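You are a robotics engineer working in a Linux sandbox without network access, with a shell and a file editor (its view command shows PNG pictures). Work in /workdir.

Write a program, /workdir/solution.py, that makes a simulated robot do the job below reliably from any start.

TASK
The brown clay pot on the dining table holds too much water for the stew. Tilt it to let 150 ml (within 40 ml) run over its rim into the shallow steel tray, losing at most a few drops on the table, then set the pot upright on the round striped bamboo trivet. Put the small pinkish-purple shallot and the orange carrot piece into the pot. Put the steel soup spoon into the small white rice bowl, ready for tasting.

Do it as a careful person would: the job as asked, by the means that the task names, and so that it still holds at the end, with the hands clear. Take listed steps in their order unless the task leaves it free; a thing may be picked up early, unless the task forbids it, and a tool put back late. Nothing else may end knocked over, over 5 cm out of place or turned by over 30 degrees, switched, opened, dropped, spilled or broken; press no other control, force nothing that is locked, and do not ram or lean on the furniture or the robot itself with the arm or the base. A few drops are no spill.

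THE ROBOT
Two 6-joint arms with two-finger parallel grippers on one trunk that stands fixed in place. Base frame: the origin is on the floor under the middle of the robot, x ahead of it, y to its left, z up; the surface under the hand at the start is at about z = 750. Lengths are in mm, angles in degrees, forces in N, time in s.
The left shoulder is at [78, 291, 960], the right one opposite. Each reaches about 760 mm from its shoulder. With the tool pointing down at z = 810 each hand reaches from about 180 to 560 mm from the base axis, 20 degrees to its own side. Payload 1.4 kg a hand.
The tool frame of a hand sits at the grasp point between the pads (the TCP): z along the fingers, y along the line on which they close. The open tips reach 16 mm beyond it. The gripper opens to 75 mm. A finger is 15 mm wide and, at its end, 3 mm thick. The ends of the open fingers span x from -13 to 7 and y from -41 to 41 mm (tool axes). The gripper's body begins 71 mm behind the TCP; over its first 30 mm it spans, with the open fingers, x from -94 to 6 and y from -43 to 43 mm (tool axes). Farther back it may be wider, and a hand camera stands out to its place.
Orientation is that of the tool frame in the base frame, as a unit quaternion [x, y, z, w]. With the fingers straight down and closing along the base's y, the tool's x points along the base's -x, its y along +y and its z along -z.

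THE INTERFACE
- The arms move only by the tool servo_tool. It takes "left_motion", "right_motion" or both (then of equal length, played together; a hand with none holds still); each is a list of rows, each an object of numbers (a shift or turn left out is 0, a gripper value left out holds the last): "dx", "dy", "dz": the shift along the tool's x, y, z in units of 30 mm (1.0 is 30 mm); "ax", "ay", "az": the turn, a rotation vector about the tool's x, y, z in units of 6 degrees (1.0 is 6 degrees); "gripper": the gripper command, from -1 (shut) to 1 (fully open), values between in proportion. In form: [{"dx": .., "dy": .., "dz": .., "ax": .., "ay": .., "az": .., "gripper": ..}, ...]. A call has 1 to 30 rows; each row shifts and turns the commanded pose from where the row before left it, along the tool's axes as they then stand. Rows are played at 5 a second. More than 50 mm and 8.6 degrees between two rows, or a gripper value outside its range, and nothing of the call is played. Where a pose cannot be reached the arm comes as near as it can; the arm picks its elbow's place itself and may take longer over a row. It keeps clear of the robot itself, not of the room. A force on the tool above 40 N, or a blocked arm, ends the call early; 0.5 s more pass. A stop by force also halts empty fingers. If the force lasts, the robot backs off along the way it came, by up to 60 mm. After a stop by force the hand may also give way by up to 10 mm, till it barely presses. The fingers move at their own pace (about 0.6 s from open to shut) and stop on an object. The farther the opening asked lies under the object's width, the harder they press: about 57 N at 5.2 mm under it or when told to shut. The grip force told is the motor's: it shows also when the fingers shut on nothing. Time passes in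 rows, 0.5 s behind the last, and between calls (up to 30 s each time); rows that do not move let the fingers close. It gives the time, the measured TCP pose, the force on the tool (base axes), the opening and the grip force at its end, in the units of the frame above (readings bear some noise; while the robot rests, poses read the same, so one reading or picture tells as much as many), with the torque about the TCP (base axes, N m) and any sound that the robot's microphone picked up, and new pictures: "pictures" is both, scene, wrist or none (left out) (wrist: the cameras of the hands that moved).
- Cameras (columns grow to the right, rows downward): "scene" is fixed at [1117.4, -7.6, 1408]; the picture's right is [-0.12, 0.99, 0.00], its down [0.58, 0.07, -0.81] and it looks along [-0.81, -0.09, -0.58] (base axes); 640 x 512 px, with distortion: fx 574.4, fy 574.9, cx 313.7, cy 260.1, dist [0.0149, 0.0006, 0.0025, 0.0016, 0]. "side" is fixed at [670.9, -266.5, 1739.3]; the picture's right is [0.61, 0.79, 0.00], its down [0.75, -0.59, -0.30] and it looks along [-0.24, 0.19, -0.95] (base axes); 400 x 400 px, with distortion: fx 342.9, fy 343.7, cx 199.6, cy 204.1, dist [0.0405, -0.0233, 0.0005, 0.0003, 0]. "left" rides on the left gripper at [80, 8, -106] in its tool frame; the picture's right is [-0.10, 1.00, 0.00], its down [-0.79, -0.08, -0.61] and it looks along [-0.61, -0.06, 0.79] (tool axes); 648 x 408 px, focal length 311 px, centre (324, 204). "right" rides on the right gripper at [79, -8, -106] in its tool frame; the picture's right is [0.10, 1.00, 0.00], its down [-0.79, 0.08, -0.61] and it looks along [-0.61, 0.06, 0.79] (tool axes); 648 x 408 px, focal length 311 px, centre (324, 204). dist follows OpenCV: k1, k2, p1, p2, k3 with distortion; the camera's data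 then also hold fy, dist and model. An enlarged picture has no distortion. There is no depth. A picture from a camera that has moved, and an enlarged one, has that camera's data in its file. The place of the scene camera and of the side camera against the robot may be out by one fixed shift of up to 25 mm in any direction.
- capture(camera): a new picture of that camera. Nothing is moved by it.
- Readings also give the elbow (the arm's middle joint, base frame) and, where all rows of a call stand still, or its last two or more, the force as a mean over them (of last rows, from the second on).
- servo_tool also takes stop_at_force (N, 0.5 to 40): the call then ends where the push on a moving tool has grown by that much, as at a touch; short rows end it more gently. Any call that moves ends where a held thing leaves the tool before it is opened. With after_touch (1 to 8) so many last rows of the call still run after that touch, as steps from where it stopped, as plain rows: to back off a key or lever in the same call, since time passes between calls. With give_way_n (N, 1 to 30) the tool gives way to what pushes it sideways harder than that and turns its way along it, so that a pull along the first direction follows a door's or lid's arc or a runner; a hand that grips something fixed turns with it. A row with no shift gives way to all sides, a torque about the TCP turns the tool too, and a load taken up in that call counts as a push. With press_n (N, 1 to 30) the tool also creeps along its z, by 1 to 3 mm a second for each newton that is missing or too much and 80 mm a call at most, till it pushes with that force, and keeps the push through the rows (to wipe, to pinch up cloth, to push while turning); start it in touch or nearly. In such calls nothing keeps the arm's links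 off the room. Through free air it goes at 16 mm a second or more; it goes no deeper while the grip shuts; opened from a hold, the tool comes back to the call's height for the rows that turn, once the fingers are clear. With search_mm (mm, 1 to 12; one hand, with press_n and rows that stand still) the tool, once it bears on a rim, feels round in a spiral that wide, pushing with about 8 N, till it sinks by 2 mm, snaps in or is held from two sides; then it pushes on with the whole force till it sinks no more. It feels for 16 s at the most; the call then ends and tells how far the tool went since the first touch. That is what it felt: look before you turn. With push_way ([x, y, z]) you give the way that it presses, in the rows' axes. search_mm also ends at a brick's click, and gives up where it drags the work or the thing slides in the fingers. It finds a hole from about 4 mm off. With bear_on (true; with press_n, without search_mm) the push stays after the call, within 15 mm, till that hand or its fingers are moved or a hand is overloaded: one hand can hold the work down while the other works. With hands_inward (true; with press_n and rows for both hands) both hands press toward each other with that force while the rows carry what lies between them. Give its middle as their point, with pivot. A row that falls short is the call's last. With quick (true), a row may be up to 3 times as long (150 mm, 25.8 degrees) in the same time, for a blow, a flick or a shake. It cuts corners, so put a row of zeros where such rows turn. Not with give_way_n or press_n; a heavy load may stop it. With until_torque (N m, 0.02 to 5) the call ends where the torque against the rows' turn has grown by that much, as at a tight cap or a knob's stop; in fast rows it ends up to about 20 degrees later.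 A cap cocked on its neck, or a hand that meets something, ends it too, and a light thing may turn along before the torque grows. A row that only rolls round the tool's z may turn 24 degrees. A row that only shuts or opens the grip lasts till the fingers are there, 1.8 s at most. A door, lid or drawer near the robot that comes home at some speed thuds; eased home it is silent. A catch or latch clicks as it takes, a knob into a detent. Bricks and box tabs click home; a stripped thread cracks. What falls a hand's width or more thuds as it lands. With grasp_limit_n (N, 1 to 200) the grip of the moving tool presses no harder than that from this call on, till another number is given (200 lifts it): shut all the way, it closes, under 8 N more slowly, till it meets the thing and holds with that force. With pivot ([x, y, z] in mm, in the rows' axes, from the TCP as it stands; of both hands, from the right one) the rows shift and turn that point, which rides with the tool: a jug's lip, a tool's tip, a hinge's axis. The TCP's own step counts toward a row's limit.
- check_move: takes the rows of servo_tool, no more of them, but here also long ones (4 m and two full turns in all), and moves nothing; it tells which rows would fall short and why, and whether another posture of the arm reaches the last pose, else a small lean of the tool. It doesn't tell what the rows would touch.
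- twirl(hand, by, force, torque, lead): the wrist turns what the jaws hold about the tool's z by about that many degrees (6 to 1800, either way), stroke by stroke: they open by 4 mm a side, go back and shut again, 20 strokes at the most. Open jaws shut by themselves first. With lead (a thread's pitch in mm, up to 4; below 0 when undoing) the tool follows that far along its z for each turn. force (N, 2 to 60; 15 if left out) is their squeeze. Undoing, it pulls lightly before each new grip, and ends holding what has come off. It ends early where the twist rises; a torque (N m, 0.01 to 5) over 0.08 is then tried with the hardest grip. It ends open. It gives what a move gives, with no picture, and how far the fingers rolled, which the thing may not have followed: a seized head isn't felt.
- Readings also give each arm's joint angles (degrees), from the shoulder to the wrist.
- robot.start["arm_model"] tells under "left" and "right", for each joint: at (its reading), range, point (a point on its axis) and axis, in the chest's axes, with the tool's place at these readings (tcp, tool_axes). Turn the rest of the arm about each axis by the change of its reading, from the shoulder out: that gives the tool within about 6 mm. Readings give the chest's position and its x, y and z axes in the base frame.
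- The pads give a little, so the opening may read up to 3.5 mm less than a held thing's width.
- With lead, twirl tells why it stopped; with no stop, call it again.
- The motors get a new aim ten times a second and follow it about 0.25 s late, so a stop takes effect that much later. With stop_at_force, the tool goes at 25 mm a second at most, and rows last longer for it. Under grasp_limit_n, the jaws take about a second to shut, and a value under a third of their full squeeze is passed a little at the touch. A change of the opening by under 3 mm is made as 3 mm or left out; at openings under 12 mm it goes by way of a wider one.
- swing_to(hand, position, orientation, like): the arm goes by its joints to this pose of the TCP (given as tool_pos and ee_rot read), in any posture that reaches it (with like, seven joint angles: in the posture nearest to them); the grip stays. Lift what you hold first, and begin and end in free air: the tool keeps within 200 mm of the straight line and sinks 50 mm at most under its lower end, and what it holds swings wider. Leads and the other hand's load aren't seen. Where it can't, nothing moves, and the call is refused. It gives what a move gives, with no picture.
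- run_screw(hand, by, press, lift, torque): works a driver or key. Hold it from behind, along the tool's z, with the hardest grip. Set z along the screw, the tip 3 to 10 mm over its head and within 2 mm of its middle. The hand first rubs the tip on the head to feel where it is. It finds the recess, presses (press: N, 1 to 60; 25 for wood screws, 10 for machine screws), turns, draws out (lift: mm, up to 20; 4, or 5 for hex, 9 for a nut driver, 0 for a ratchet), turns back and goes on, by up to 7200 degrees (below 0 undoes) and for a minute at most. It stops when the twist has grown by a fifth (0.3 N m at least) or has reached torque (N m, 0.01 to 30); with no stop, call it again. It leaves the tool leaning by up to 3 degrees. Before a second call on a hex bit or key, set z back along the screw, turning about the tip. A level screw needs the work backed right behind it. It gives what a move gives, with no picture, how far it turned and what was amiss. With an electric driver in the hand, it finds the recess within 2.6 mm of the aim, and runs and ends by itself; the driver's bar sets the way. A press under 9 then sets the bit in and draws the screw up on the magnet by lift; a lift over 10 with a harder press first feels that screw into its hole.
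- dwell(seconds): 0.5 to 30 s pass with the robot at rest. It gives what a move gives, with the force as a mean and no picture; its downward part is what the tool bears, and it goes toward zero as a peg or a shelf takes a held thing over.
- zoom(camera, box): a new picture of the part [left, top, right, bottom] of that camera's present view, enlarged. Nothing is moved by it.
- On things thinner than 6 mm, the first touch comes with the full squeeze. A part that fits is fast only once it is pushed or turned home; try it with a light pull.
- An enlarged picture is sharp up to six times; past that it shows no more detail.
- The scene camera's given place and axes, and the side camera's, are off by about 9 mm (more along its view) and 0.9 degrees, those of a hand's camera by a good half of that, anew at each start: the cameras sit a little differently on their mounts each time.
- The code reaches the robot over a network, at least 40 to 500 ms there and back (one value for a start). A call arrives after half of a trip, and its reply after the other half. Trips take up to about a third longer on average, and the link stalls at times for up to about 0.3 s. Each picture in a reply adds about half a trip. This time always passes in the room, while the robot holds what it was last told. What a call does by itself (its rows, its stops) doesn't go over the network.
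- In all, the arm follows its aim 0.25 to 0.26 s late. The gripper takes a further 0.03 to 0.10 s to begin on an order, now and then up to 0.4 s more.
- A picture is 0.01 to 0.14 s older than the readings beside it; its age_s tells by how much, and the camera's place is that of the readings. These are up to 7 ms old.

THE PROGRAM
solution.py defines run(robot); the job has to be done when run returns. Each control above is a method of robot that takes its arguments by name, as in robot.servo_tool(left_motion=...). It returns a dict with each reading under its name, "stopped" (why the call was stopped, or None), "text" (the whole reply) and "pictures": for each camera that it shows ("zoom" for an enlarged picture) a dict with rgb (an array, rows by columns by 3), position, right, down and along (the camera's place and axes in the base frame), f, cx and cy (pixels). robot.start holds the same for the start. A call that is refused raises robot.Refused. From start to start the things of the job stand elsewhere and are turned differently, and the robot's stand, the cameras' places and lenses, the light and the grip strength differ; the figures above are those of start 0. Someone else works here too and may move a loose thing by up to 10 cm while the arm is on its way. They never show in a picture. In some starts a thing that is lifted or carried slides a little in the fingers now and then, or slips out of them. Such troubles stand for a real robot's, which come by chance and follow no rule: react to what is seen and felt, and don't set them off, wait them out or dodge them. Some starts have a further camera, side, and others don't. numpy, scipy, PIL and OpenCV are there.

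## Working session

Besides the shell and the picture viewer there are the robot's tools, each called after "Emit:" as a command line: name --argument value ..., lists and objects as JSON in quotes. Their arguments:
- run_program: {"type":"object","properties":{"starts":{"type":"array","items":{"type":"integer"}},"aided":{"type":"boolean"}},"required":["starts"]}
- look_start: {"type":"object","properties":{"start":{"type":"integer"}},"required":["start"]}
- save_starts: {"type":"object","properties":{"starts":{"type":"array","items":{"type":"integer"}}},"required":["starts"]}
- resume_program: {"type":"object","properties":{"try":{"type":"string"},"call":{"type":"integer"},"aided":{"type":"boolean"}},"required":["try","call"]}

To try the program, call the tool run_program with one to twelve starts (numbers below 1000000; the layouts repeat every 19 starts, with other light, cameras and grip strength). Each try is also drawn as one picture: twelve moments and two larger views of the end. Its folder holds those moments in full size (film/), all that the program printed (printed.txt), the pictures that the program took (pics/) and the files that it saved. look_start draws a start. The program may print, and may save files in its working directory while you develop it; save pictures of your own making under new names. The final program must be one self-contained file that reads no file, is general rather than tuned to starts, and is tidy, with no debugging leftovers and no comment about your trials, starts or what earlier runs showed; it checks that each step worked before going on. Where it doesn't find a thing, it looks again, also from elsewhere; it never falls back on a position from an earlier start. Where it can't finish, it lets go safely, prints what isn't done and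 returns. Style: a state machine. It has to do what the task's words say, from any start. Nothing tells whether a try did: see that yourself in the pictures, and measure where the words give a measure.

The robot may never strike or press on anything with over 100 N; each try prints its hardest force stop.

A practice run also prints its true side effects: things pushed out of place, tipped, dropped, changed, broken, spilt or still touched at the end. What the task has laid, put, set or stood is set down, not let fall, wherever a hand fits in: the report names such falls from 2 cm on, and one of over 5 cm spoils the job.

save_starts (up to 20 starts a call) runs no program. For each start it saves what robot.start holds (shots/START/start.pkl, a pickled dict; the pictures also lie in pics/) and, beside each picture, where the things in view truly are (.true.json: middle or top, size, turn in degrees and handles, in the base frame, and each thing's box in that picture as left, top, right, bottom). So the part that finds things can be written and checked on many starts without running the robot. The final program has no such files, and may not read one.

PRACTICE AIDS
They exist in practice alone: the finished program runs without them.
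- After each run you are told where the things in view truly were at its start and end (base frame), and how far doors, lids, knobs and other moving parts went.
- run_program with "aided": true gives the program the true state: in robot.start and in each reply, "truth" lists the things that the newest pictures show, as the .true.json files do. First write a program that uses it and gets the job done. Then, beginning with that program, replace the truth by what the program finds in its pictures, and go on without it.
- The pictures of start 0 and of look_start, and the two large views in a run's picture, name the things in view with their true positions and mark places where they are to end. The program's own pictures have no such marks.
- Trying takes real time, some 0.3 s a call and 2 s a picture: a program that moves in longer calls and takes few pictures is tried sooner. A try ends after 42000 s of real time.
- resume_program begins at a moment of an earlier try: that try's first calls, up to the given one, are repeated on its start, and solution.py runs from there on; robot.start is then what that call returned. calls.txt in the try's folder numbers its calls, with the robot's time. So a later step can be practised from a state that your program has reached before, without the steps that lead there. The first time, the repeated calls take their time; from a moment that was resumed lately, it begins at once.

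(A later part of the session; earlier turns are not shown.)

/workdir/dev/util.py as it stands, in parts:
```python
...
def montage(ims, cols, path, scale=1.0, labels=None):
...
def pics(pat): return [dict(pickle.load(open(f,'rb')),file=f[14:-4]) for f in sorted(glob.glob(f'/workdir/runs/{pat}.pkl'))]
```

```bash
cd /workdir; cat dev/src/30_views.py dev/src/33_hand.py dev/src/35_things.py
```

```text
# ----------------------------------------------------------------------------
# Pictures, and fitting known outlines to them.
# ----------------------------------------------------------------------------


class View:
    """A picture in Lab colours with its camera. Hidden pixels hold NaN."""

    def __init__(self, picture):
        axes = np.column_stack([picture[k] for k in ("right", "down", "along")])
        self.frame = shift(picture["position"])
        self.frame[:3, :3] = Rotation.from_matrix(axes).as_matrix()
        self.focal = np.array([picture["f"], picture.get("fy", picture["f"])])
        self.centre = np.array([picture["cx"], picture["cy"]]) - 0.5
        self.distortion = picture.get("dist", np.zeros(5))
        rgb = cv2.GaussianBlur(picture["rgb"].astype(np.float32) / 255, (0, 0), 0.6)
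        self.lab = cv2.cvtColor(rgb, cv2.COLOR_RGB2LAB)

    def pixel(self, points):
        local = carry(inverse(self.frame), points)
        depth = np.where(local[..., 2] > 10, local[..., 2], np.nan)
        x, y = local[..., 0] / depth, local[..., 1] / depth
        k1, k2, p1, p2, _ = self.distortion
        r2 = x * x + y * y
        gain = np.where(r2 < 4, 1 + k1 * r2 + k2 * r2 * r2, np.nan)
        bent = np.stack([x * gain + 2 * p1 * x * y + p2 * (r2 + 2 * x * x),
                         y * gain + 2 * p2 * x * y + p1 * (r2 + 2 * y * y)], -1)
        return bent * self.focal + self.centre

    def ray(self, pixel):
        flat = (np.asarray(pixel, float) - self.centre) / self.focal
        return unit(np.insert(flat, 2, 1.0, axis=-1)) @ self.frame[:3, :3].T

    def on_level(self, pixel, z):
        ray, eye = self.ray(pixel), place(self.frame)
        return eye + ray * (z - eye[2]) / ray[..., 2:]

    def hide(self, points):
        """Blanks what lies behind a convex body with these corners."""
        corners = self.pixel(points)
        corners = np.rint(corners[np.isfinite(corners).all(-1)]).astype(np.int32)
        if len(corners) > 2:
            cv2.fillConvexPoly(self.lab, cv2.convexHull(corners), (np.nan,) * 3)

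    def colours(self, points):
        """The colours at a grid (rows by columns) of points in the room."""
        grid = np.nan_to_num(self.pixel(points), nan=-9).clip(-9, 9999).astype(np.float32)
        return cv2.remap(self.lab, grid, None, cv2.INTER_LINEAR, borderValue=(np.nan,) * 3)


def ramp(value, low, high):
    """0 up to low, 1 from high on (or the reverse), and 0 for NaN."""
    return np.nan_to_num(np.clip((value - low) / (high - low), 0, 1))


def hue_of(lab):
    return np.degrees(np.arctan2(lab[..., 2], lab[..., 1]))


def chroma_of(lab):
    return np.hypot(lab[..., 1], lab[..., 2])


def saturation_of(lab):
    return chroma_of(lab) / (lab[..., 0] + 16)


def slid(profiles, steps):
    """Each profile's value that many samples farther along."""
    index = np.clip(np.arange(profiles.shape[1]) + int(round(steps)), 0, profiles.shape[1] - 1)
    return profiles[:, index]


def contrast(a, b, half=8.0):
    size = np.nan_to_num(np.linalg.norm(a - b, axis=-1))
    return size / (size + half)


def consensus(evidence, offsets, slopes, spread, slack, draws=1500):
    """The x for which the offsets slopes @ x collect the most evidence.

    Each row of evidence is a search line across an outline. x has a normal
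    prior with the given spread. Returns x and the evidence met on each line.
    """
    lines, step = np.arange(len(evidence)), offsets[1] - offsets[0]
    width = 2 * int(slack / step) + 1
    crest = ndimage.maximum_filter1d(evidence, max(width, 3), axis=1)
    tolerant = ndimage.uniform_filter1d(crest, width, axis=1)
    line, column = np.nonzero((evidence == crest) & (evidence > 0.05))
    if len(line) < 8:
        return np.zeros(len(spread)), np.zeros(len(lines))
    prior = np.diag((slack / np.asarray(spread, float)) ** 2)

    def met(x):
        index = np.rint((x @ slopes.T - offsets[0]) / step).astype(int)
        inside = (index >= 0) & (index < len(offsets))
        return tolerant[lines, index.clip(0, len(offsets) - 1)] * inside

    def worth(x):
        return met(x).mean(-1) * np.exp(-0.01 * ((x / spread) ** 2).sum(-1))

    strength = evidence[line, column]
    odds = strength.astype(float) ** 3
    drawn = np.random.default_rng(0).choice(len(line), (draws, len(spread)), p=odds / odds.sum())
    a, b = slopes[line[drawn]], offsets[column[drawn]]
    across = a.transpose(0, 2, 1)
    x = np.linalg.solve(across @ a + prior, across @ b[..., None])[..., 0]
    x = np.vstack([x[np.argsort(-worth(x))[:12]], np.zeros(len(spread))])

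    padded = np.pad(evidence, ((0, 0), (1, 1)), mode="edge")
    before, after = padded[line, column], padded[line, column + 2]
    finer = 0.5 * (after - before) / np.maximum(2 * strength - before - after, 1e-6)
    a, b = slopes[line], offsets[column] + step * finer
    for softness in (2.0, 1.5, 1.0, 1.0, 1.0):
        weight = strength * np.exp(-0.5 * ((x @ a.T - b) / (softness * slack)) ** 2)
        across = a.T * weight[:, None, :]
        x = np.linalg.solve(across @ a + prior / 4, across @ b[:, None])[..., 0]
    best = x[np.argmax(worth(x))]
    return best, met(best)


class Outline:
    """Points with outward normals in a thing's frame, and how its edge looks."""

    def __init__(self, points, normals, evidence, along=None, far_wall=None):
        self.points, self.normals, self.evidence, self.far_wall = points, normals, evidence, far_wall
        self.along = np.cross(UP, normals) if along is None else along

    def search(self, view, pose, offsets):
        """The evidence across each point, how a small motion moves it, and whether it is in view."""
        points, normals = carry(pose, self.points), carry(attitude(pose), self.normals)
        along = carry(attitude(pose), self.along)
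        lines = points[:, None] + offsets[:, None] * normals[:, None]
        profiles = np.mean([view.colours(lines + d * along[:, None]) for d in (-0.8, 0, 0.8)], 0)
        sight = unit(np.cross(points - place(view.frame), along))
        gain = (sight * normals).sum(-1, keepdims=True)
        sight = sight / np.where(np.abs(gain) > 0.1, gain, np.inf)
        slopes = np.hstack([sight, np.radians(np.cross(points - place(pose), sight))])
        evidence = self.evidence(profiles, offsets[1] - offsets[0])
        if self.far_wall is not None:
            eye = place(view.frame) - points
            beyond = -(eye * normals).sum(-1) > 0.3 * (eye @ pose[:3, 2])
            evidence[beyond] *= self.far_wall(profiles[beyond], offsets[1] - offsets[0])
        return evidence, slopes, np.isfinite(profiles[:, len(offsets) // 2, 0])

    def fit(self, views, pose, spread, reach):
        """Refines a pose; spread is its doubt (x, y, z, then turns about them).

        Returns the pose and the share of the outline in view that the pictures confirm.
        """
        spread = np.maximum(np.asarray(spread, float), 1e-3)
        for span, slack in ((reach, 0.5 + reach / 12), (5.0, 0.7), (2.0, 0.4)):
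            offsets = np.arange(-span - 4, span + 4, min(slack / 2, 0.5))
            evidence, slopes, seen = zip(*(self.search(view, pose, offsets) for view in views))
            x, met = consensus(np.vstack(evidence), offsets, np.vstack(slopes), spread, slack)
            pose = shift(place(pose) + x[:3]) @ turn(x[3:]) @ attitude(pose)
        confirmed = (met.reshape(len(views), -1).max(0) > 0.3).mean()
        return pose, confirmed / max(np.any(seen, 0).mean(), 0.7)


# ----------------------------------------------------------------------------
# The hand's own shape, in the tool frame. A finger's y counts from its pad.
# ----------------------------------------------------------------------------

FINGER_TIP = 16.0
FINGER_FRONT = np.array([[5.5, 2.9, 15.0], [5.5, 7.8, -12.6], [5.5, 24.2, -51.7]])
FINGER_BACK = np.array([[-7.0, 0.0, 14.5], [-47.6, 2.4, -30.3]])
FINGER_END = np.array([[4.5, 0.8, 15.7], [4.5, 2.2, 15.7]])
FINGER_HULL = np.array([[6, -0.5, 17], [6, 4, 17], [-8, -0.5, 16], [-8, 4, 16], [6, -0.5, -66], [6, 26, -50],
                        [6, 26, -66], [-49, 0, -29], [-75, 0, -66], [-75, 26, -66]])
PALM_HULL = np.array(list(itertools.product((-94, 8), (-52, 52), (-60, -80))))


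def on_both_fingers(points, width):
    outer = np.asarray(points, float) + [0, width / 2, 0]
    return outer, outer * [1, -1, 1]


def finger_edge(profiles, step):
    inside, outside = slid(profiles, -0.5 / step), slid(profiles, 0.5 / step)
    body = slid(profiles, -1.2 / step)
    dark = ramp(chroma_of(body), 12, 6) * ramp(body[..., 0], 50, 35)
    return contrast(inside, outside) * dark * ramp(outside[..., 0] - inside[..., 0], -8, 0)


def finger_outline(width):
    points, normals, along = [], [], []
    for (a, b), outward, count in ((FINGER_FRONT[:2], (0, 1, 0), 10), (FINGER_FRONT[1:], (0, 1, 0), 14),
                                   (FINGER_BACK, (0, -1, 0), 16), (FINGER_END, (0.6, 0, 0.8), 4)):
        way = np.tile(unit(b - a), (count, 1))
        points += on_both_fingers(a + np.linspace(0.1, 0.9, count)[:, None] * (b - a), width)
        normals += on_both_fingers(unit(outward - way * (way[0] @ outward)), 0)
        along += on_both_fingers(way, 0)
    return Outline(np.vstack(points), np.vstack(normals), finger_edge, np.vstack(along))


def mount_error(picture, hand, width):
    """How the camera sits off its given place, from where it sees the open fingers."""
    view = View(picture)
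    view.frame = inverse(hand) @ view.frame
    fingers, support = finger_outline(width).fit([view], np.eye(4), [4, 4, 4, 0.4, 0.4, 0.4], 10)
    return inverse(fingers) if support > 0.6 else np.eye(4)


def hand_view(picture, read, hand, mount, width):
    """A hand camera's picture, placed by the hand's true pose, with the fingers blanked."""
    view = View(picture)
    view.frame = hand @ mount @ inverse(read) @ view.frame
    for body in (*on_both_fingers(FINGER_HULL, width), PALM_HULL):
        view.hide(carry(hand, body))
    return view


# ----------------------------------------------------------------------------
# What the things look like. The frame of each is at the middle of its top.
# ----------------------------------------------------------------------------

TABLE = 750.0
POT_RIM, POT_WALL, POT_HEIGHT = 73.2, 2.7, 60.0
BOWL_RIM, BOWL_HEIGHT = 72.0, 63.0
TRIVET_RIM, TRIVET_HEIGHT = 83.0, 8.0
TRAY_HALF, TRAY_CORNER, TRAY_HEIGHT = np.array([130.0, 90.0, 0.0]), 16.0, 18.0


def clay(lab):
    return ramp(lab[..., 1], 5, 11) * ramp(hue_of(lab), 64, 54) * ramp(hue_of(lab), 5, 20)


def neutral(lab):
    return ramp(chroma_of(lab), 17, 10)


def white(lab):
    return neutral(lab) * ramp(lab[..., 0], 45, 62)


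def steel(lab):
    return neutral(lab) * ramp(lab[..., 0], 25, 45)


def maroon(lab):
    return ramp(lab[..., 1], 5, 11) * ramp(hue_of(lab), 52, 40) * ramp(lab[..., 0], 62, 50)


def straw(lab):
    return ramp(lab[..., 2], 12, 22) * ramp(lab[..., 0], 45, 58) * ramp(hue_of(lab), 62, 72)


def widened(plan, size):
    return cv2.dilate(plan.astype(np.float32), np.ones((size, size), np.uint8))


def step_across(profiles, step):
    return contrast(slid(profiles, -0.55 / step), slid(profiles, 0.55 / step))


def pot_edge(profiles, step):
    """The rim is a narrow band of clay with an edge on both sides."""
    middle = step_across(np.dstack([profiles, 30 * saturation_of(profiles)]), step)
    inner, outer = slid(middle, -POT_WALL / 2 / step), slid(middle, POT_WALL / 2 / step)
    band = 0.3 * (inner + outer) + 0.8 * np.sqrt(inner * outer) - 0.4 * middle
    return ramp(profiles[..., 1], 2, 7) * ramp(hue_of(profiles), 68, 55) * band.clip(0)


def pot_wall(profiles, step):
    """Where one looks into the pot, its deep red wall lies right inside the rim."""
    return 0.2 + 0.8 * ramp(saturation_of(slid(profiles, -3.2 / step)), 0.25, 0.5)


def bounded(tint, inset):
    """The edge of a patch of one tint, judged by the colours near it."""
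    def evidence(profiles, step):
        inside, outside = tint(slid(profiles, -inset / step)), tint(slid(profiles, inset / step))
        return step_across(profiles, step) * inside * (1 - 0.5 * outside)
    return evidence


def circle(radius, evidence, far_wall=None):
    angles = np.arange(0, 360, 3.0)
    return Outline(ring(angles, radius), ring(angles), evidence, far_wall=far_wall)


def tray_outline():
    points, normals = [], []
    core = TRAY_HALF - [TRAY_CORNER, TRAY_CORNER, 0]
    corners = [core * [x, y, 0] for x, y in ((1, 1), (-1, 1), (-1, -1), (1, -1))]
    for k, corner in enumerate(corners):
        arc = 90.0 * k + np.array([15, 45, 75])
        side = np.linspace(corner, corners[(k + 1) % 4], 28 if k % 2 == 0 else 20)
        normals += [ring(arc), np.tile(ring(90.0 * k + 90), (len(side), 1))]
        points += [np.tile(corner, (3, 1)), side]
    normals = np.vstack(normals)
    return Outline(np.vstack(points) + TRAY_CORNER * normals, normals, bounded(steel, 1.0))


def spoon_outline():
    """The scoop lies at +x, and the handle slopes from it down to the table."""
    arc = np.linspace(-155, 155, 24)
    points = [ring(arc) * [23.7, 17.8, 0] + [44.3, 0, 0], [[-67.6, y, -5.5] for y in (-3, 0, 3)]]
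    normals = [unit(ring(arc) / [23.7, 17.8, 1]), np.tile([-1.0, 0, 0], (3, 1))]
    for side in (-1, 1):
        points.append(np.linspace([-64, 5.3 * side, -5.5], [16, 5.3 * side, -1.0], 14))
        normals.append(np.tile([0, side, 0], (14, 1)))
    return Outline(np.vstack(points), np.vstack(normals), bounded(neutral, 1.2))


def patch(xs, ys):
    return np.array([[x, y, 0.0] for x in xs for y in ys])


@dataclass(frozen=True, eq=False)
class Kind:
    name: str
    height: float           # of its top over the table
    radius: float           # of the circle that holds it
    outline: Outline
    tint: Callable          # how well each place of a plan view has its colour
    tinted: np.ndarray      # points that show that colour
    period: float = 0.0     # the turn after which it looks the same; 0 if round
    grain: float = 3.0      # mm a pixel in the plan view


AROUND = np.arange(0, 360, 15.0)
POT = Kind("pot", POT_HEIGHT, 112, circle(POT_RIM, pot_edge, pot_wall),
           lambda plan: widened(clay(plan), 3), ring(AROUND, POT_RIM))
BOWL = Kind("rice bowl", BOWL_HEIGHT, 73, circle(BOWL_RIM, bounded(white, 1.5)),
            white, ring(AROUND, 58))
TRIVET = Kind("trivet", TRIVET_HEIGHT - 2, 84, circle(TRIVET_RIM, bounded(maroon, 1.5)),
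              lambda plan: widened(maroon(plan), 7) * widened(straw(plan), 9),
              np.vstack([ring(AROUND, 62), ring(AROUND[::3], 30)]))
TRAY = Kind("tray", TRAY_HEIGHT, 152, tray_outline(), steel,
            patch(np.linspace(-100, 100, 6), np.linspace(-60, 60, 4)), 180)
SPOON = Kind("spoon", 10.0, 70, spoon_outline(), lambda plan: widened(neutral(plan), 2),
             np.vstack([patch(np.linspace(-58, 14, 9), [0]), patch((32, 44, 56), (-8, 0, 8))]),
             360, 2.0)


def edge_plans(plan, bins=12):
    """For each of some directions, how clearly an edge faces that way near each place."""
    seen = np.isfinite(plan[..., 0])
    lab = np.nan_to_num(plan) * np.float32([1, 1.5, 1.5])
    slope = (cv2.Scharr(lab, -1, 1, 0) + 1j * cv2.Scharr(lab, -1, 0, 1)) / 32
    doubled = (slope ** 2).sum(-1) * ndimage.binary_erosion(seen, np.ones((3, 3)))
    size = np.sqrt(np.abs(doubled))
    facing = [np.cos(np.angle(doubled) - 2 * np.pi * k / bins).clip(0) ** 3 for k in range(bins)]
    return [cv2.blur(widened(f * size / (size + 4), 3), (3, 3)) for f in facing], seen


def likely_poses(view, kind, middle, half, count=3):
    """Where a thing's outline and colour best match a plan view of the table."""
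    margin = int(kind.radius / kind.grain) + 2
    xs, ys = (middle[k] + kind.grain * np.arange(-int(half[k] / kind.grain) - margin,
                                                 int(half[k] / kind.grain) + margin + 1) for k in (0, 1))
    plan = view.colours(np.stack(np.broadcast_arrays(xs, ys[:, None], TABLE + kind.height), -1))
    edges, seen = edge_plans(plan)
    edges = [np.where(seen, e, np.float32(0.15)) for e in edges]
    tint = np.where(seen, kind.tint(plan), 0.4).astype(np.float32)

    def mean_over(plans, points):
        cells = margin + np.rint(points[:, :2] / kind.grain).astype(int)
        rows, columns = len(ys) - 2 * margin, len(xs) - 2 * margin
        return sum(p[y:y + rows, x:x + columns] for p, (x, y) in zip(plans, cells)) / len(cells)

    yaws, scores = np.arange(0, kind.period or 1, 5.0), []
    for yaw in yaws:
        turned = spin("z", yaw)
        bins = np.rint(heading(carry(turned, kind.outline.normals[::2])) / 180 * len(edges)).astype(int)
        scores.append(mean_over([edges[b % len(edges)] for b in bins], carry(turned, kind.outline.points[::2]))
                      * mean_over(itertools.repeat(tint), carry(turned, kind.tinted)))
    best, which = np.max(scores, 0), np.argmax(scores, 0)
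    peaks = np.argwhere(best == widened(best, 2 * int(15 / kind.grain) + 1))
    peaks = peaks[np.argsort(-best[tuple(peaks.T)])[:count]]
    return [(shift([xs[x + margin], ys[y + margin], TABLE + kind.height]) @ spin("z", yaws[which[y, x]]),
             best[y, x]) for y, x in peaks]
```

```bash
cd /workdir; cat dev/exp3.py dev/util.py dev/lib.py; cat dev/t12.py
```

```text
import pickle
np.set_printoptions(precision=2,suppress=True,linewidth=170)
class A:
    def __init__(s,robot,side): s.r=robot; s.side=side; s.note(robot.start); s.aim=s.read; s.log=[]
    def note(s,o):
        s.read=shift(o[s.side+'_tool_pos']); s.read[:3,:3]=Rotation.from_quat(o[s.side+'_ee_rot']).as_matrix()
        s.q=np.delete(o[s.side+'_joint angles'],2); s.w=o[s.side+'_width']; s.o=o
    def follow(s,aims,grip=None,**kw):
        rows=[]; q0=joints_for(s.side,s.aim)
        for B in aims:
            D=inverse(s.aim)@B; s.aim=B
            rows.append(dict(zip(('dx','dy','dz','ax','ay','az'),map(float,np.r_[place(D)/30,turn_of(D)/6]))))
        if grip is not None: rows[0]['gripper']=grip/37.5-1
        for i in range(0,len(rows),30):
            o=s.r.servo_tool(**{s.side+'_motion':rows[i:i+30]},**(kw if i+30>=len(rows) else {})); s.note(o)
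            if o['stopped']: print('STOPPED',o['stopped'],o['text']); s.aim=s.read; break
        qa=joints_for(s.side,s.aim)
        print(s.side,o['time_s'],'q',s.q,'lag',qa-joints_for(s.side,s.read),'dq',qa-q0,'F',o[s.side+'_wrist_force'])
        s.log.append((q0,qa,joints_for(s.side,s.read),o[s.side+'_wrist_force']))
        return o
    def travel(s,B,**kw):
        a,b=joints_for(s.side,s.aim),joints_for(s.side,B)
        for n in range(3,200):
            P=tool_at(s.side,a+np.r_[0,eased(n)][:,None]*(b-a))
            d=np.array([apart(x,y) for x,y in zip(P,P[1:])]).max(0)
            if d[0]<45 and d[1]<8: break
        low=min(place(s.aim)[2],place(B)[2])
        P[:,2,3]=np.maximum(P[:,2,3],low)
        return s.follow(list(P[1:]),**kw)
def tr(o,n):
    for t in o.get('truth',[]):
        if t['name']==n: return t
def run(robot):
    rng=np.random.default_rng(int(abs(robot.start['pictures']['scene']['position'][0])))
    arms={s:A(robot,s) for s in SIGN}; n=[0]
    TR={t['name']:t for t in robot.start['truth']}
    def keep(tag,p):
        n[0]+=1
        pickle.dump(dict(p,tag=tag,truth=list(TR.values()),poses={k:a.read for k,a in arms.items()},q={k:a.q for k,a in arms.items()},width={k:a.w for k,a in arms.items()}),open(f'p{n[0]:03d}_{tag}.pkl','wb'))
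    for k in SIGN: keep(k+'_start',robot.start['pictures'][k])
    park=lambda k: shift([270,-330*SIGN[k],990])@pointing_down(20*SIGN[k],10)
    for k in SIGN: keep(k+'_park',arms[k].travel(park(k),pictures='wrist')['pictures'][k])
    p=robot.capture(camera='scene')['pictures']['scene']; keep('scene_all',p); v=View(p)
    names=dict(pot='clay pot',tray='steel tray',trivet='bamboo trivet',bowl='rice bowl',spoon='soup spoon')
    for k,name in names.items():
        if name not in TR: continue
        X=np.array(TR[name]['centre']); u=v.pixel(X); r=(190 if k=='tray' else 140)*p['f']/np.linalg.norm(X-p['position'])
        if not (0<u[0]<640 and 0<u[1]<512): continue
        keep('zscene_'+k,robot.zoom(camera='scene',box=[int(max(0,u[0]-r)),int(max(0,u[1]-r)),int(min(640,u[0]+r)),int(min(512,u[1]+r))])['pictures']['zoom'])
    for side,things in (('right',('tray','spoon','pot','pot','trivet')),('left',('trivet','spoon','pot','bowl','bowl'))):
        a=arms[side]
        for k in things:
            if names[k] not in TR: continue
            t=TR[names[k]]; c=np.array(t['centre']); N=3000
            yaw=rng.uniform(-180,180,N); lean=rng.uniform(0,30,N); sway=rng.normal(0,6,N)
            if k=='pot': off=ring(yaw+rng.choice([-90,90],N),73,rng.uniform(70,110,N))
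            elif k=='bowl': off=ring(yaw,0,rng.uniform(70,110,N))
            elif k=='spoon': off=ring(yaw,0,rng.uniform(95,130,N))
            else: off=ring(yaw+180,rng.uniform(20,90,N),rng.uniform(100,160,N))
            P=shift(c+off)@pointing_down(yaw,lean,sway)
            ok=np.nonzero((leeway(side,P)>4)&(place(P)[:,0]>220)&(P[:,0,3]+80*P[:,0,0]-106*P[:,0,2]>190))[0]
            if len(ok)<10: continue
            B=P[ok[0]]
            if place(B)[2]<880 or place(a.aim)[2]<880:
                q=joints_for(side,B); q0=joints_for(side,a.aim); M=tool_at(side,(q+q0)/2); M=raised(M,max(0,890-place(M)[2]))
                if leeway(side,M)>0: a.travel(M)
            keep(side+'_'+k,a.travel(B,grip=45 if k!='tray' else 75,pictures='wrist')['pictures'][side])
        a.travel(park(side))
    pickle.dump({k:a.log for k,a in arms.items()},open('log.pkl','wb'))
import pickle, json, numpy as np, cv2, glob, os
def load(s): return pickle.load(open(f'/workdir/shots/{s}/start.pkl','rb'))
def truth(s):
    T={}
    for f in glob.glob(f'/workdir/shots/{s}/pics/*.true.json'):
        for t in json.load(open(f))['things']: T[t['name']]=t
    return T
def montage(ims, cols, path, scale=1.0, labels=None):
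    ims=[np.ascontiguousarray(i) for i in ims]
    if scale!=1: ims=[cv2.resize(i,None,fx=scale,fy=scale,interpolation=cv2.INTER_AREA if scale<1 else cv2.INTER_CUBIC) for i in ims]
    h=max(i.shape[0] for i in ims); w=max(i.shape[1] for i in ims)
    rows=(len(ims)+cols-1)//cols
    M=np.zeros((rows*h,cols*w,3),np.uint8)
    for k,i in enumerate(ims):
        if i.ndim==2: i=np.dstack([i]*3)
        r,c=divmod(k,cols); M[r*h:r*h+i.shape[0],c*w:c*w+i.shape[1]]=i
        if labels is not None:
            cv2.putText(M,str(labels[k]),(c*w+4,r*h+16),cv2.FONT_HERSHEY_SIMPLEX,0.55,(0,0,0),3)
            cv2.putText(M,str(labels[k]),(c*w+4,r*h+16),cv2.FONT_HERSHEY_SIMPLEX,0.55,(0,255,0),1)
    cv2.imwrite(path,M[:,:,::-1])
def recs(run,pat='*'):
    return [dict(pickle.load(open(f,'rb')),file=os.path.basename(f)) for f in sorted(glob.glob(f'/workdir/runs/{run}*/p[0-9]*{pat}*.pkl'))]
def pics(pat): return [dict(pickle.load(open(f,'rb')),file=f[14:-4]) for f in sorted(glob.glob(f'/workdir/runs/{pat}.pkl'))]
import glob as _g
from util import *
np.set_printoptions(precision=2,suppress=True,linewidth=170)
for _f in sorted(_g.glob('/workdir/dev/src/*.py')): exec(compile(open(_f).read(),_f,'exec'))
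def dots(img,view,X,col=(0,255,0),s=1,r=1):
    for u in view.pixel(X).reshape(-1,2):
        if np.isfinite(u).all() and abs(u).max()<5000: cv2.circle(img,tuple(np.round((u+0.5)*s-0.5).astype(int).tolist()),r,col,-1)
    return img
def tr(p,n):
    for t in p.get('truth') or []:
        if t['name']==n: return t
KINDS={'clay pot':POT,'rice bowl':BOWL,'bamboo trivet':TRIVET,'steel tray':TRAY,'soup spoon':SPOON}
def true_pose(t,kind): return shift(t['centre'][:2]+[TABLE+kind.height])@spin('z',t['yaw'])
def in_view(v,kind,P):
    u=v.pixel(carry(P,kind.outline.points)); H,W=v.lab.shape[:2]
    return np.mean((u[:,0]>0)&(u[:,0]<W)&(u[:,1]>0)&(u[:,1]<H))
from lib import *
M={}
def line_pts(v,Q):
    az=np.arange(0,360,2.0); z=np.arange(-3,-58,-0.25); P=carry(Q,ring(az[:,None],71.5,z[None]))
    L=v.colours(P); s=saturation_of(L)
    ev=ramp(slid(s,-6),0.3,0.55)*ramp(slid(s,6),0.35,0.2)
    eye=carry(inverse(Q),place(v.frame)); ok=(ring(az)@eye<60)&(ev.max(1)>0.8)
    out=[]
    for i in np.nonzero(ok)[0]:
        j=int((ev[i]*np.arange(len(z))).sum()/ev[i].sum()); seg=L[i,max(j-8,0):j+9]
        g=np.linalg.norm(np.diff(seg,axis=0),axis=-1)**4
        if not np.isfinite(g).all(): continue
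        k=max(j-8,0)+0.5+(g*np.arange(len(g))).sum()/g.sum()
        out.append(ring(az[i],71.5,-3-0.25*k))
    return eye,np.array(out)
def fit(eye,pts,free):
    def res(x):
        n=np.array([x[2],x[3],1.]); d=pts-eye; t=(x[0]-eye@n)/(d@n); X=eye+d*t[:,None]
        return np.r_[np.hypot(X[:,0],X[:,1])-x[1],x[2:]*(1 if free else 1e4)]
    r=optimize.least_squares(res,[-26,71.5,0,0],loss='cauchy',f_scale=0.4); return r.x,np.median(abs(r.fun))
for p in pics('005*/p0*zscene_pot')+pics('005*/p0*t_start')+pics('005*/p0*t_pot'):
    side,what=p['tag'].split('_'); run=p['file'].split('/')[0]
    if what=='start': M[run,side]=mount_error(p,p['poses'][side],p['width'][side]); continue
    P=true_pose(tr(p,'clay pot'),POT)
    v=View(p) if side=='zscene' else hand_view(p,p['poses'][side],p['poses'][side],M[run,side],p['width'][side])
    Q,sc=likely_poses(v,POT,place(P),(40,40),1)[0]
    Q,sup=POT.outline.fit([v],Q,[15,15,15,4,4,0],20)
    e,pts=line_pts(v,Q); x,r=fit(e,pts,False)
    print(p['file'][9:].ljust(20),f'{sup:.2f}',len(pts),x[:2],f'{r:.2f}',f'tilt {tilt_of(Q):.1f}')
for p in pics('004*/p0*right*')[2:]:
    H=p['poses']['right']; v=hand_view(p,H,H,M['005_start0','right'],8)
    Q=H@shift([-14,73,-12])@spin('y',180)
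    Q,sup=POT.outline.fit([v],Q,[10,10,10,4,4,4],12)
    print(p['file'][11:].ljust(16),f'{sup:.2f}',place(inverse(H)@Q),np.degrees((inverse(H)@Q)[:2,2]))
```

View /workdir/start0/pics/000_scene.png

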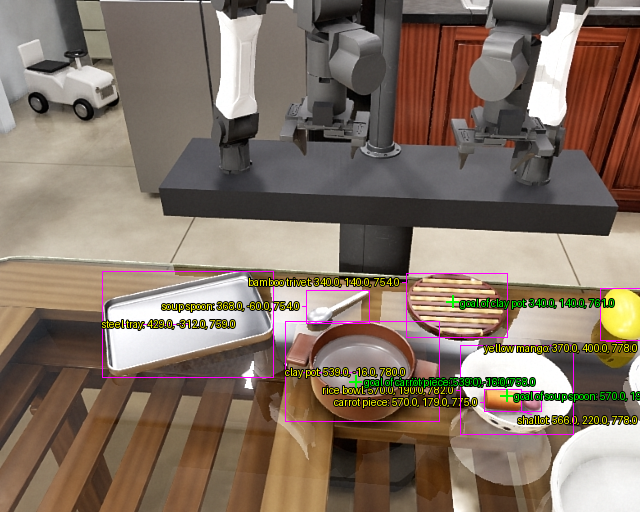

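```bash
cd /workdir; ls runs/004_start0 runs/004_start0/film | head -100; cat runs/004_start0/calls.txt | head -70; cat dev/exp2.py | tail -80
```

```text
runs/004_start0:
calls.txt
film
film.png
p001_zscenelevel.pkl
p002_rightpre.pkl
p003_rightat.pkl
p004_zsceneat.pkl
p005_rightshut.pkl
p006_zsceneshut.pkl
p007_rightlift.pkl
p008_zscenelift.pkl
p009_rightlift.pkl
p010_zscenelift.pkl
p011_rightlift.pkl
p012_zscenelift.pkl
p013_rightlift.pkl
p014_rightt0.pkl
p015_zscenet0.pkl
p016_rightt10.pkl
p017_zscenet10.pkl
p018_rightt17.pkl
p019_zscenet17.pkl
p020_rightt21.pkl
p021_zscenet21.pkl
p022_rightt24.pkl
p023_zscenet24.pkl
p024_rightt27.pkl
p025_zscenet27.pkl
p026_rightt30.pkl
p027_zscenet30.pkl
p028_rightt33.pkl
p029_zscenet33.pkl
p030_rightt36.pkl
p031_zscenet36.pkl
p032_rightt15.pkl
p033_zscenet15.pkl
p034_rightt0.pkl
p035_zscenet0.pkl
pics
printed.txt
solution.py

runs/004_start0/film:
00_0s.png
01_16s.png
02_25s.png
03_34s.png
04_48s.png
05_60s.png
06_65s.png
07_74s.png
08_83s.png
09_96s.png
10_107s.png
11_110s.png
1 0.3 s zoom
2 4.6 s servo_tool
3 8.3 s servo_tool
4 11.4 s servo_tool
5 12.8 s servo_tool
6 13.2 s capture
7 16.1 s servo_tool
8 17.4 s servo_tool
9 17.9 s capture
10 18.6 s zoom
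11 20.9 s servo_tool
12 21.3 s capture
13 21.9 s zoom
14 24.7 s servo_tool
15 25.4 s capture
16 25.9 s zoom
17 29.1 s servo_tool
18 29.8 s capture
19 30.4 s zoom
20 34.3 s servo_tool
21 34.9 s capture
22 35.5 s zoom
23 41.5 s dwell
24 41.9 s capture
25 48.4 s servo_tool
26 49.1 s capture
27 49.7 s zoom
28 54.2 s servo_tool
29 54.8 s capture
30 55.5 s zoom
31 60.1 s servo_tool
32 60.8 s capture
33 61.5 s zoom
34 65.4 s servo_tool
35 66.0 s capture
36 66.6 s zoom
37 69.9 s servo_tool
38 70.5 s capture
39 71.0 s zoom
40 74.4 s servo_tool
41 75.0 s capture
42 75.6 s zoom
43 78.8 s servo_tool
44 79.5 s capture
45 80.0 s zoom
46 83.2 s servo_tool
47 83.8 s capture
48 84.5 s zoom
49 87.6 s servo_tool
50 88.2 s capture
51 88.8 s zoom
52 95.8 s servo_tool
53 98.3 s servo_tool
54 98.9 s capture
55 99.6 s zoom
56 106.7 s servo_tool
57 108.3 s servo_tool
58 109.1 s capture
59 109.8 s zoom
def tr(o,n):
    for t in o.get('truth',[]):
        if t['name']==n: return t
def run(robot):
    g=Rig(robot); a='right'
    pot=tr(robot.start,'clay pot'); tray=tr(robot.start,'steel tray')
    c=np.array(pot['centre'][:2]+[810.]); 
    g.zoom('scene',c-[0,0,20],85,'level')
    g.go('left',T(down(20),[280,400,1000]))
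    phi=200; e=rz(phi)[:,0]
    G=T(down(phi+90),c+e*69.5-[0,0,12])
    up=lambda M,h: T(M[:3,:3],M[:3,3]+[0,0,h])
    print(ik(a,G),ik(a,up(G,60)))
    g.go(a,T(down(-40),[380,-100,900]),grip=50)
    g.go(a,up(G,50)); g.go(a,up(G,50)); g.cap(a,'pre')
    g.go(a,G,mm=10); g.go(a,G); g.cap(a,'at'); g.zoom('scene',c,130,'at')
    g.grip(a,0); g.cap(a,'shut'); g.zoom('scene',c,130,'shut'); print(tr(g.o,'clay pot'))
    for h in (15,30,55):
        o=g.go(a,up(G,h),mm=5,pictures='scene'); print(tr(o,'clay pot')); g.cap(a,'lift'); g.zoom('scene',c+[0,0,h],130,'lift')
    o=g.take(robot.dwell(seconds=5)); g.cap(a,'lift')
    # pot frame: origin rim centre, x toward grip
    P0=T(rz(phi),c); H=inv(P0)@G
    lip=np.array(tray['centre'][:2]+[850.])
    def pose(t):
        R0=rz(170); l=R0@[0,1,0]
        R=rv(np.cross(UP,l)*t)@R0
        return T(R,lip-R@[0,71.5,0])@H
    print([ik(a,pose(t)) for t in (0,20,40)])
    o=g.go(a,pose(0),mm=12,deg=3,pictures='scene'); print(tr(o,'clay pot')); g.cap(a,'t0'); g.zoom('scene',lip,170,'t0')
    for t in (10,17,21,24,27,30,33,36,15,0):
        B=pose(t); o=g.go(a,B,mm=5,deg=1,hold=5,pictures='scene'); print(t,tr(o,'clay pot'), [l for l in o['text'].split('\n') if not l.startswith(('left','right','chest','time'))]); g.cap(a,f't{t}'); g.zoom('scene',lip,170,f't{t}')
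```

```bash
cd /workdir/dev; cat > v.py <<'E'
from lib import *
P=pics('004*/p0*zscenet*')
montage([cv2.resize(p['rgb'],(420,int(420*p['rgb'].shape[0]/p['rgb'].shape[1])),interpolation=cv2.INTER_AREA) for p in P][:12],4,'../view/a.png',1,[p['tag'] for p in P])
P=pics('004*/p0*rightt*')
montage([p['rgb'] for p in P][:12],4,'../view/b.png',0.65,[p['tag'] for p in P])
print(P[0]['rgb'].shape)
E
python3 v.py; tail -30 ../runs/004_start0/printed.txt | cut -c1-250
```

```text
(408, 648, 3)
{'name': 'clay pot', 'centre': [553.0, -25.0, 780.0], 'size': [214.0, 143.0, 60.0], 'yaw': 62.0, 'tilt': 0, 'foot_top_z': [750.0, 810.0]}
t24.7 right [477.3 -35.6 798.9] err [  3.61   4.17 -14.1 ] [ 0.49 -0.9   0.36] q [27.3 56.2 63.1 59.6 90.  97. ] F [-1.4, 2.2, -4.3] M [0.19, -0.36, 0.15] w 8.4 g 57.5
{'name': 'clay pot', 'centre': [549.0, -29.0, 781.0], 'size': [214.0, 143.0, 60.0], 'yaw': 62.0, 'tilt': 1, 'foot_top_z': [749.0, 813.0]}
t29.1 right [459.2 -51.2 815.6] err [-14.49 -11.43 -12.4 ] [-2.83  4.36 -0.28] q [26.8 55.8 60.1 69.4 90.5 97.2] F [-4.4, -2.0, -7.5] M [0.12, 0.14, 0.07] w 8.0 g 56.9
{'name': 'clay pot', 'centre': [529.0, -47.0, 789.0], 'size': [214.0, 143.0, 60.0], 'yaw': 61.0, 'tilt': 8, 'foot_top_z': [741.0, 837.0]}
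t34.3 right [455.5 -54.4 831.2] err [-18.19 -14.63 -21.8 ] [-3.91  5.82 -0.82] q [26.7 55.6 56.9 74.5 90.8 97.6] F [1.2, 0.5, -10.9] M [-0.03, 0.58, 0.02] w 8.0 g 57.4
{'name': 'clay pot', 'centre': [522.0, -54.0, 797.0], 'size': [214.0, 143.0, 60.0], 'yaw': 60.0, 'tilt': 14, 'foot_top_z': [736.0, 857.0]}
[(array([  5.08,  16.19, 119.99,  43.82,  90.  , 105.08]), np.float64(206.2536315027201)), (array([ -5.11,  13.92, 122.97,  41.33,  70.08,  95.2 ]), np.float64(217.0752175151364)), (array([-14.99,  17.84, 122.86,  43.47,  50.18,  83.49]), np.float64(
t48.4 right [ 367.  -220.9  833.4] err [-5.97  8.62 -4.6 ] [2.37 1.09 0.34] q [  5.4  16.8 121.   43.2  87.5 105.1] F [4.5, 1.9, -10.0] M [0.15, 0.39, -0.01] w 8.0 g 57.2
{'name': 'clay pot', 'centre': [430.0, -245.0, 806.0], 'size': [214.0, 143.0, 60.0], 'yaw': 31.0, 'tilt': 10, 'foot_top_z': [758.0, 855.0]}
t54.2 right [ 367.  -232.2  845. ] err [-6.14 -3.66 -5.6 ] [-1.05  1.6  -1.61] q [  0.   14.5 122.6  42.5  81.3 101.7] F [4.6, 0.8, -10.7] M [0.17, 0.59, -0.05] w 8.0 g 57.2
10 {'name': 'clay pot', 'centre': [429.0, -255.0, 815.0], 'size': [214.0, 143.0, 60.0], 'yaw': 28.0, 'tilt': 16, 'foot_top_z': [767.0, 864.0]} []
t60.1 right [ 370.2 -231.2  855.4] err [-2.84 -2.06 -4.03] [-0.98  1.09 -0.52] q [ -3.5  14.1 122.9  41.8  74.2  97.3] F [0.7, 0.6, -12.0] M [0.15, 0.62, -0.03] w 8.0 g 56.8
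17 {'name': 'clay pot', 'centre': [434.0, -250.0, 826.0], 'size': [214.0, 143.0, 60.0], 'yaw': 28.0, 'tilt': 21, 'foot_top_z': [763.0, 889.0]} []
t65.4 right [ 373.1 -231.2  863.6] err [ 0.21 -1.24 -0.82] [-0.44  0.39 -0.33] q [ -5.6  14.1 122.9  41.5  69.5  95. ] F [2.8, 0.6, -11.2] M [0.11, 0.62, -0.06] w 8.0 g 56.7
21 {'name': 'clay pot', 'centre': [438.0, -248.0, 834.0], 'size': [214.0, 143.0, 60.0], 'yaw': 28.0, 'tilt': 26, 'foot_top_z': [762.0, 906.0]} []
t69.9 right [ 376.3 -230.   869.8] err [3.55 0.8  1.68] [-0.24 -0.79  0.13] q [ -6.9  14.1 122.9  40.8  66.1  93.2] F [2.8, 0.3, -10.0] M [0.07, 0.6, -0.08] w 8.0 g 57.0
24 {'name': 'clay pot', 'centre': [443.0, -245.0, 842.0], 'size': [214.0, 143.0, 60.0], 'yaw': 28.0, 'tilt': 29, 'foot_top_z': [763.0, 921.0]} []
t74.4 right [ 376.6 -231.6  875.3] err [4.04 0.23 3.53] [-0.17 -1.07 -0.1 ] q [ -8.6  14.1 123.1  41.   63.   91.7] F [3.4, 1.5, -7.3] M [0.03, 0.59, -0.05] w 8.0 g 57.4
27 {'name': 'clay pot', 'centre': [444.0, -245.0, 848.0], 'size': [214.0, 143.0, 60.0], 'yaw': 27.0, 'tilt': 32, 'foot_top_z': [764.0, 933.0]} []
t78.8 right [ 374.4 -233.8  878.1] err [ 2.05 -0.76  2.74] [-0.22 -0.8   0.21] q [-10.2  14.6 123.1  41.6  60.1  89.5] F [-0.4, 1.4, -6.9] M [0.03, 0.55, -0.06] w 8.0 g 57.1
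30 {'name': 'clay pot', 'centre': [443.0, -246.0, 852.0], 'size': [214.0, 143.0, 60.0], 'yaw': 26.0, 'tilt': 34, 'foot_top_z': [763.0, 941.0]} []
t83.2 right [ 371.3 -233.9  877.2] err [-0.8   0.54 -1.68] [-0.01  0.29  0.45] q [-11.6  16.2 123.1  42.2  57.1  87.6] F [-2.8, 2.7, -6.6] M [0.01, 0.53, -0.09] w 8.0 g 56.9
33 {'name': 'clay pot', 'centre': [440.0, -244.0, 850.0], 'size': [214.0, 143.0, 60.0], 'yaw': 26.0, 'tilt': 38, 'foot_top_z': [758.0, 943.0]} []
t87.6 right [ 373.1 -235.   882.5] err [1.27 1.02 0.18] [-0.1   0.04 -0.06] q [-12.9  16.6 123.1  42.4  54.1  86.6] F [-1.7, 2.4, -6.8] M [-0.01, 0.52, -0.07] w 8.0 g 57.4
36 {'name': 'clay pot', 'centre': [443.0, -245.0, 856.0], 'size': [214.0, 143.0, 60.0], 'yaw': 24.0, 'tilt': 41, 'foot_top_z': [759.0, 954.0]} []
t98.3 right [ 370.9 -226.6  859.4] err [-2.19  2.26  2.49] [ 2.75 -0.43  0.24] q [ -3.5  13.7 123.4  41.   72.3  96.6] F [0.7, -0.5, -9.5] M [0.19, 0.39, -0.01] w 8.0 g 57.0
15 {'name': 'clay pot', 'centre': [437.0, -246.0, 831.0], 'size': [214.0, 143.0, 60.0], 'yaw': 29.0, 'tilt': 23, 'foot_top_z': [764.0, 899.0]} []
t108.3 right [ 373.  -227.1  846.8] err [0.03 2.42 8.8 ] [ 1.43 -1.34  0.92] q [  4.8  14.3 120.5  43.8  88.7 103.9] F [-1.2, -1.2, -7.0] M [0.19, 0.48, 0.02] w 8.0 g 57.1
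0 {'name': 'clay pot', 'centre': [437.0, -253.0, 822.0], 'size': [214.0, 143.0, 60.0], 'yaw': 31.0, 'tilt': 9, 'foot_top_z': [777.0, 867.0]} []
```

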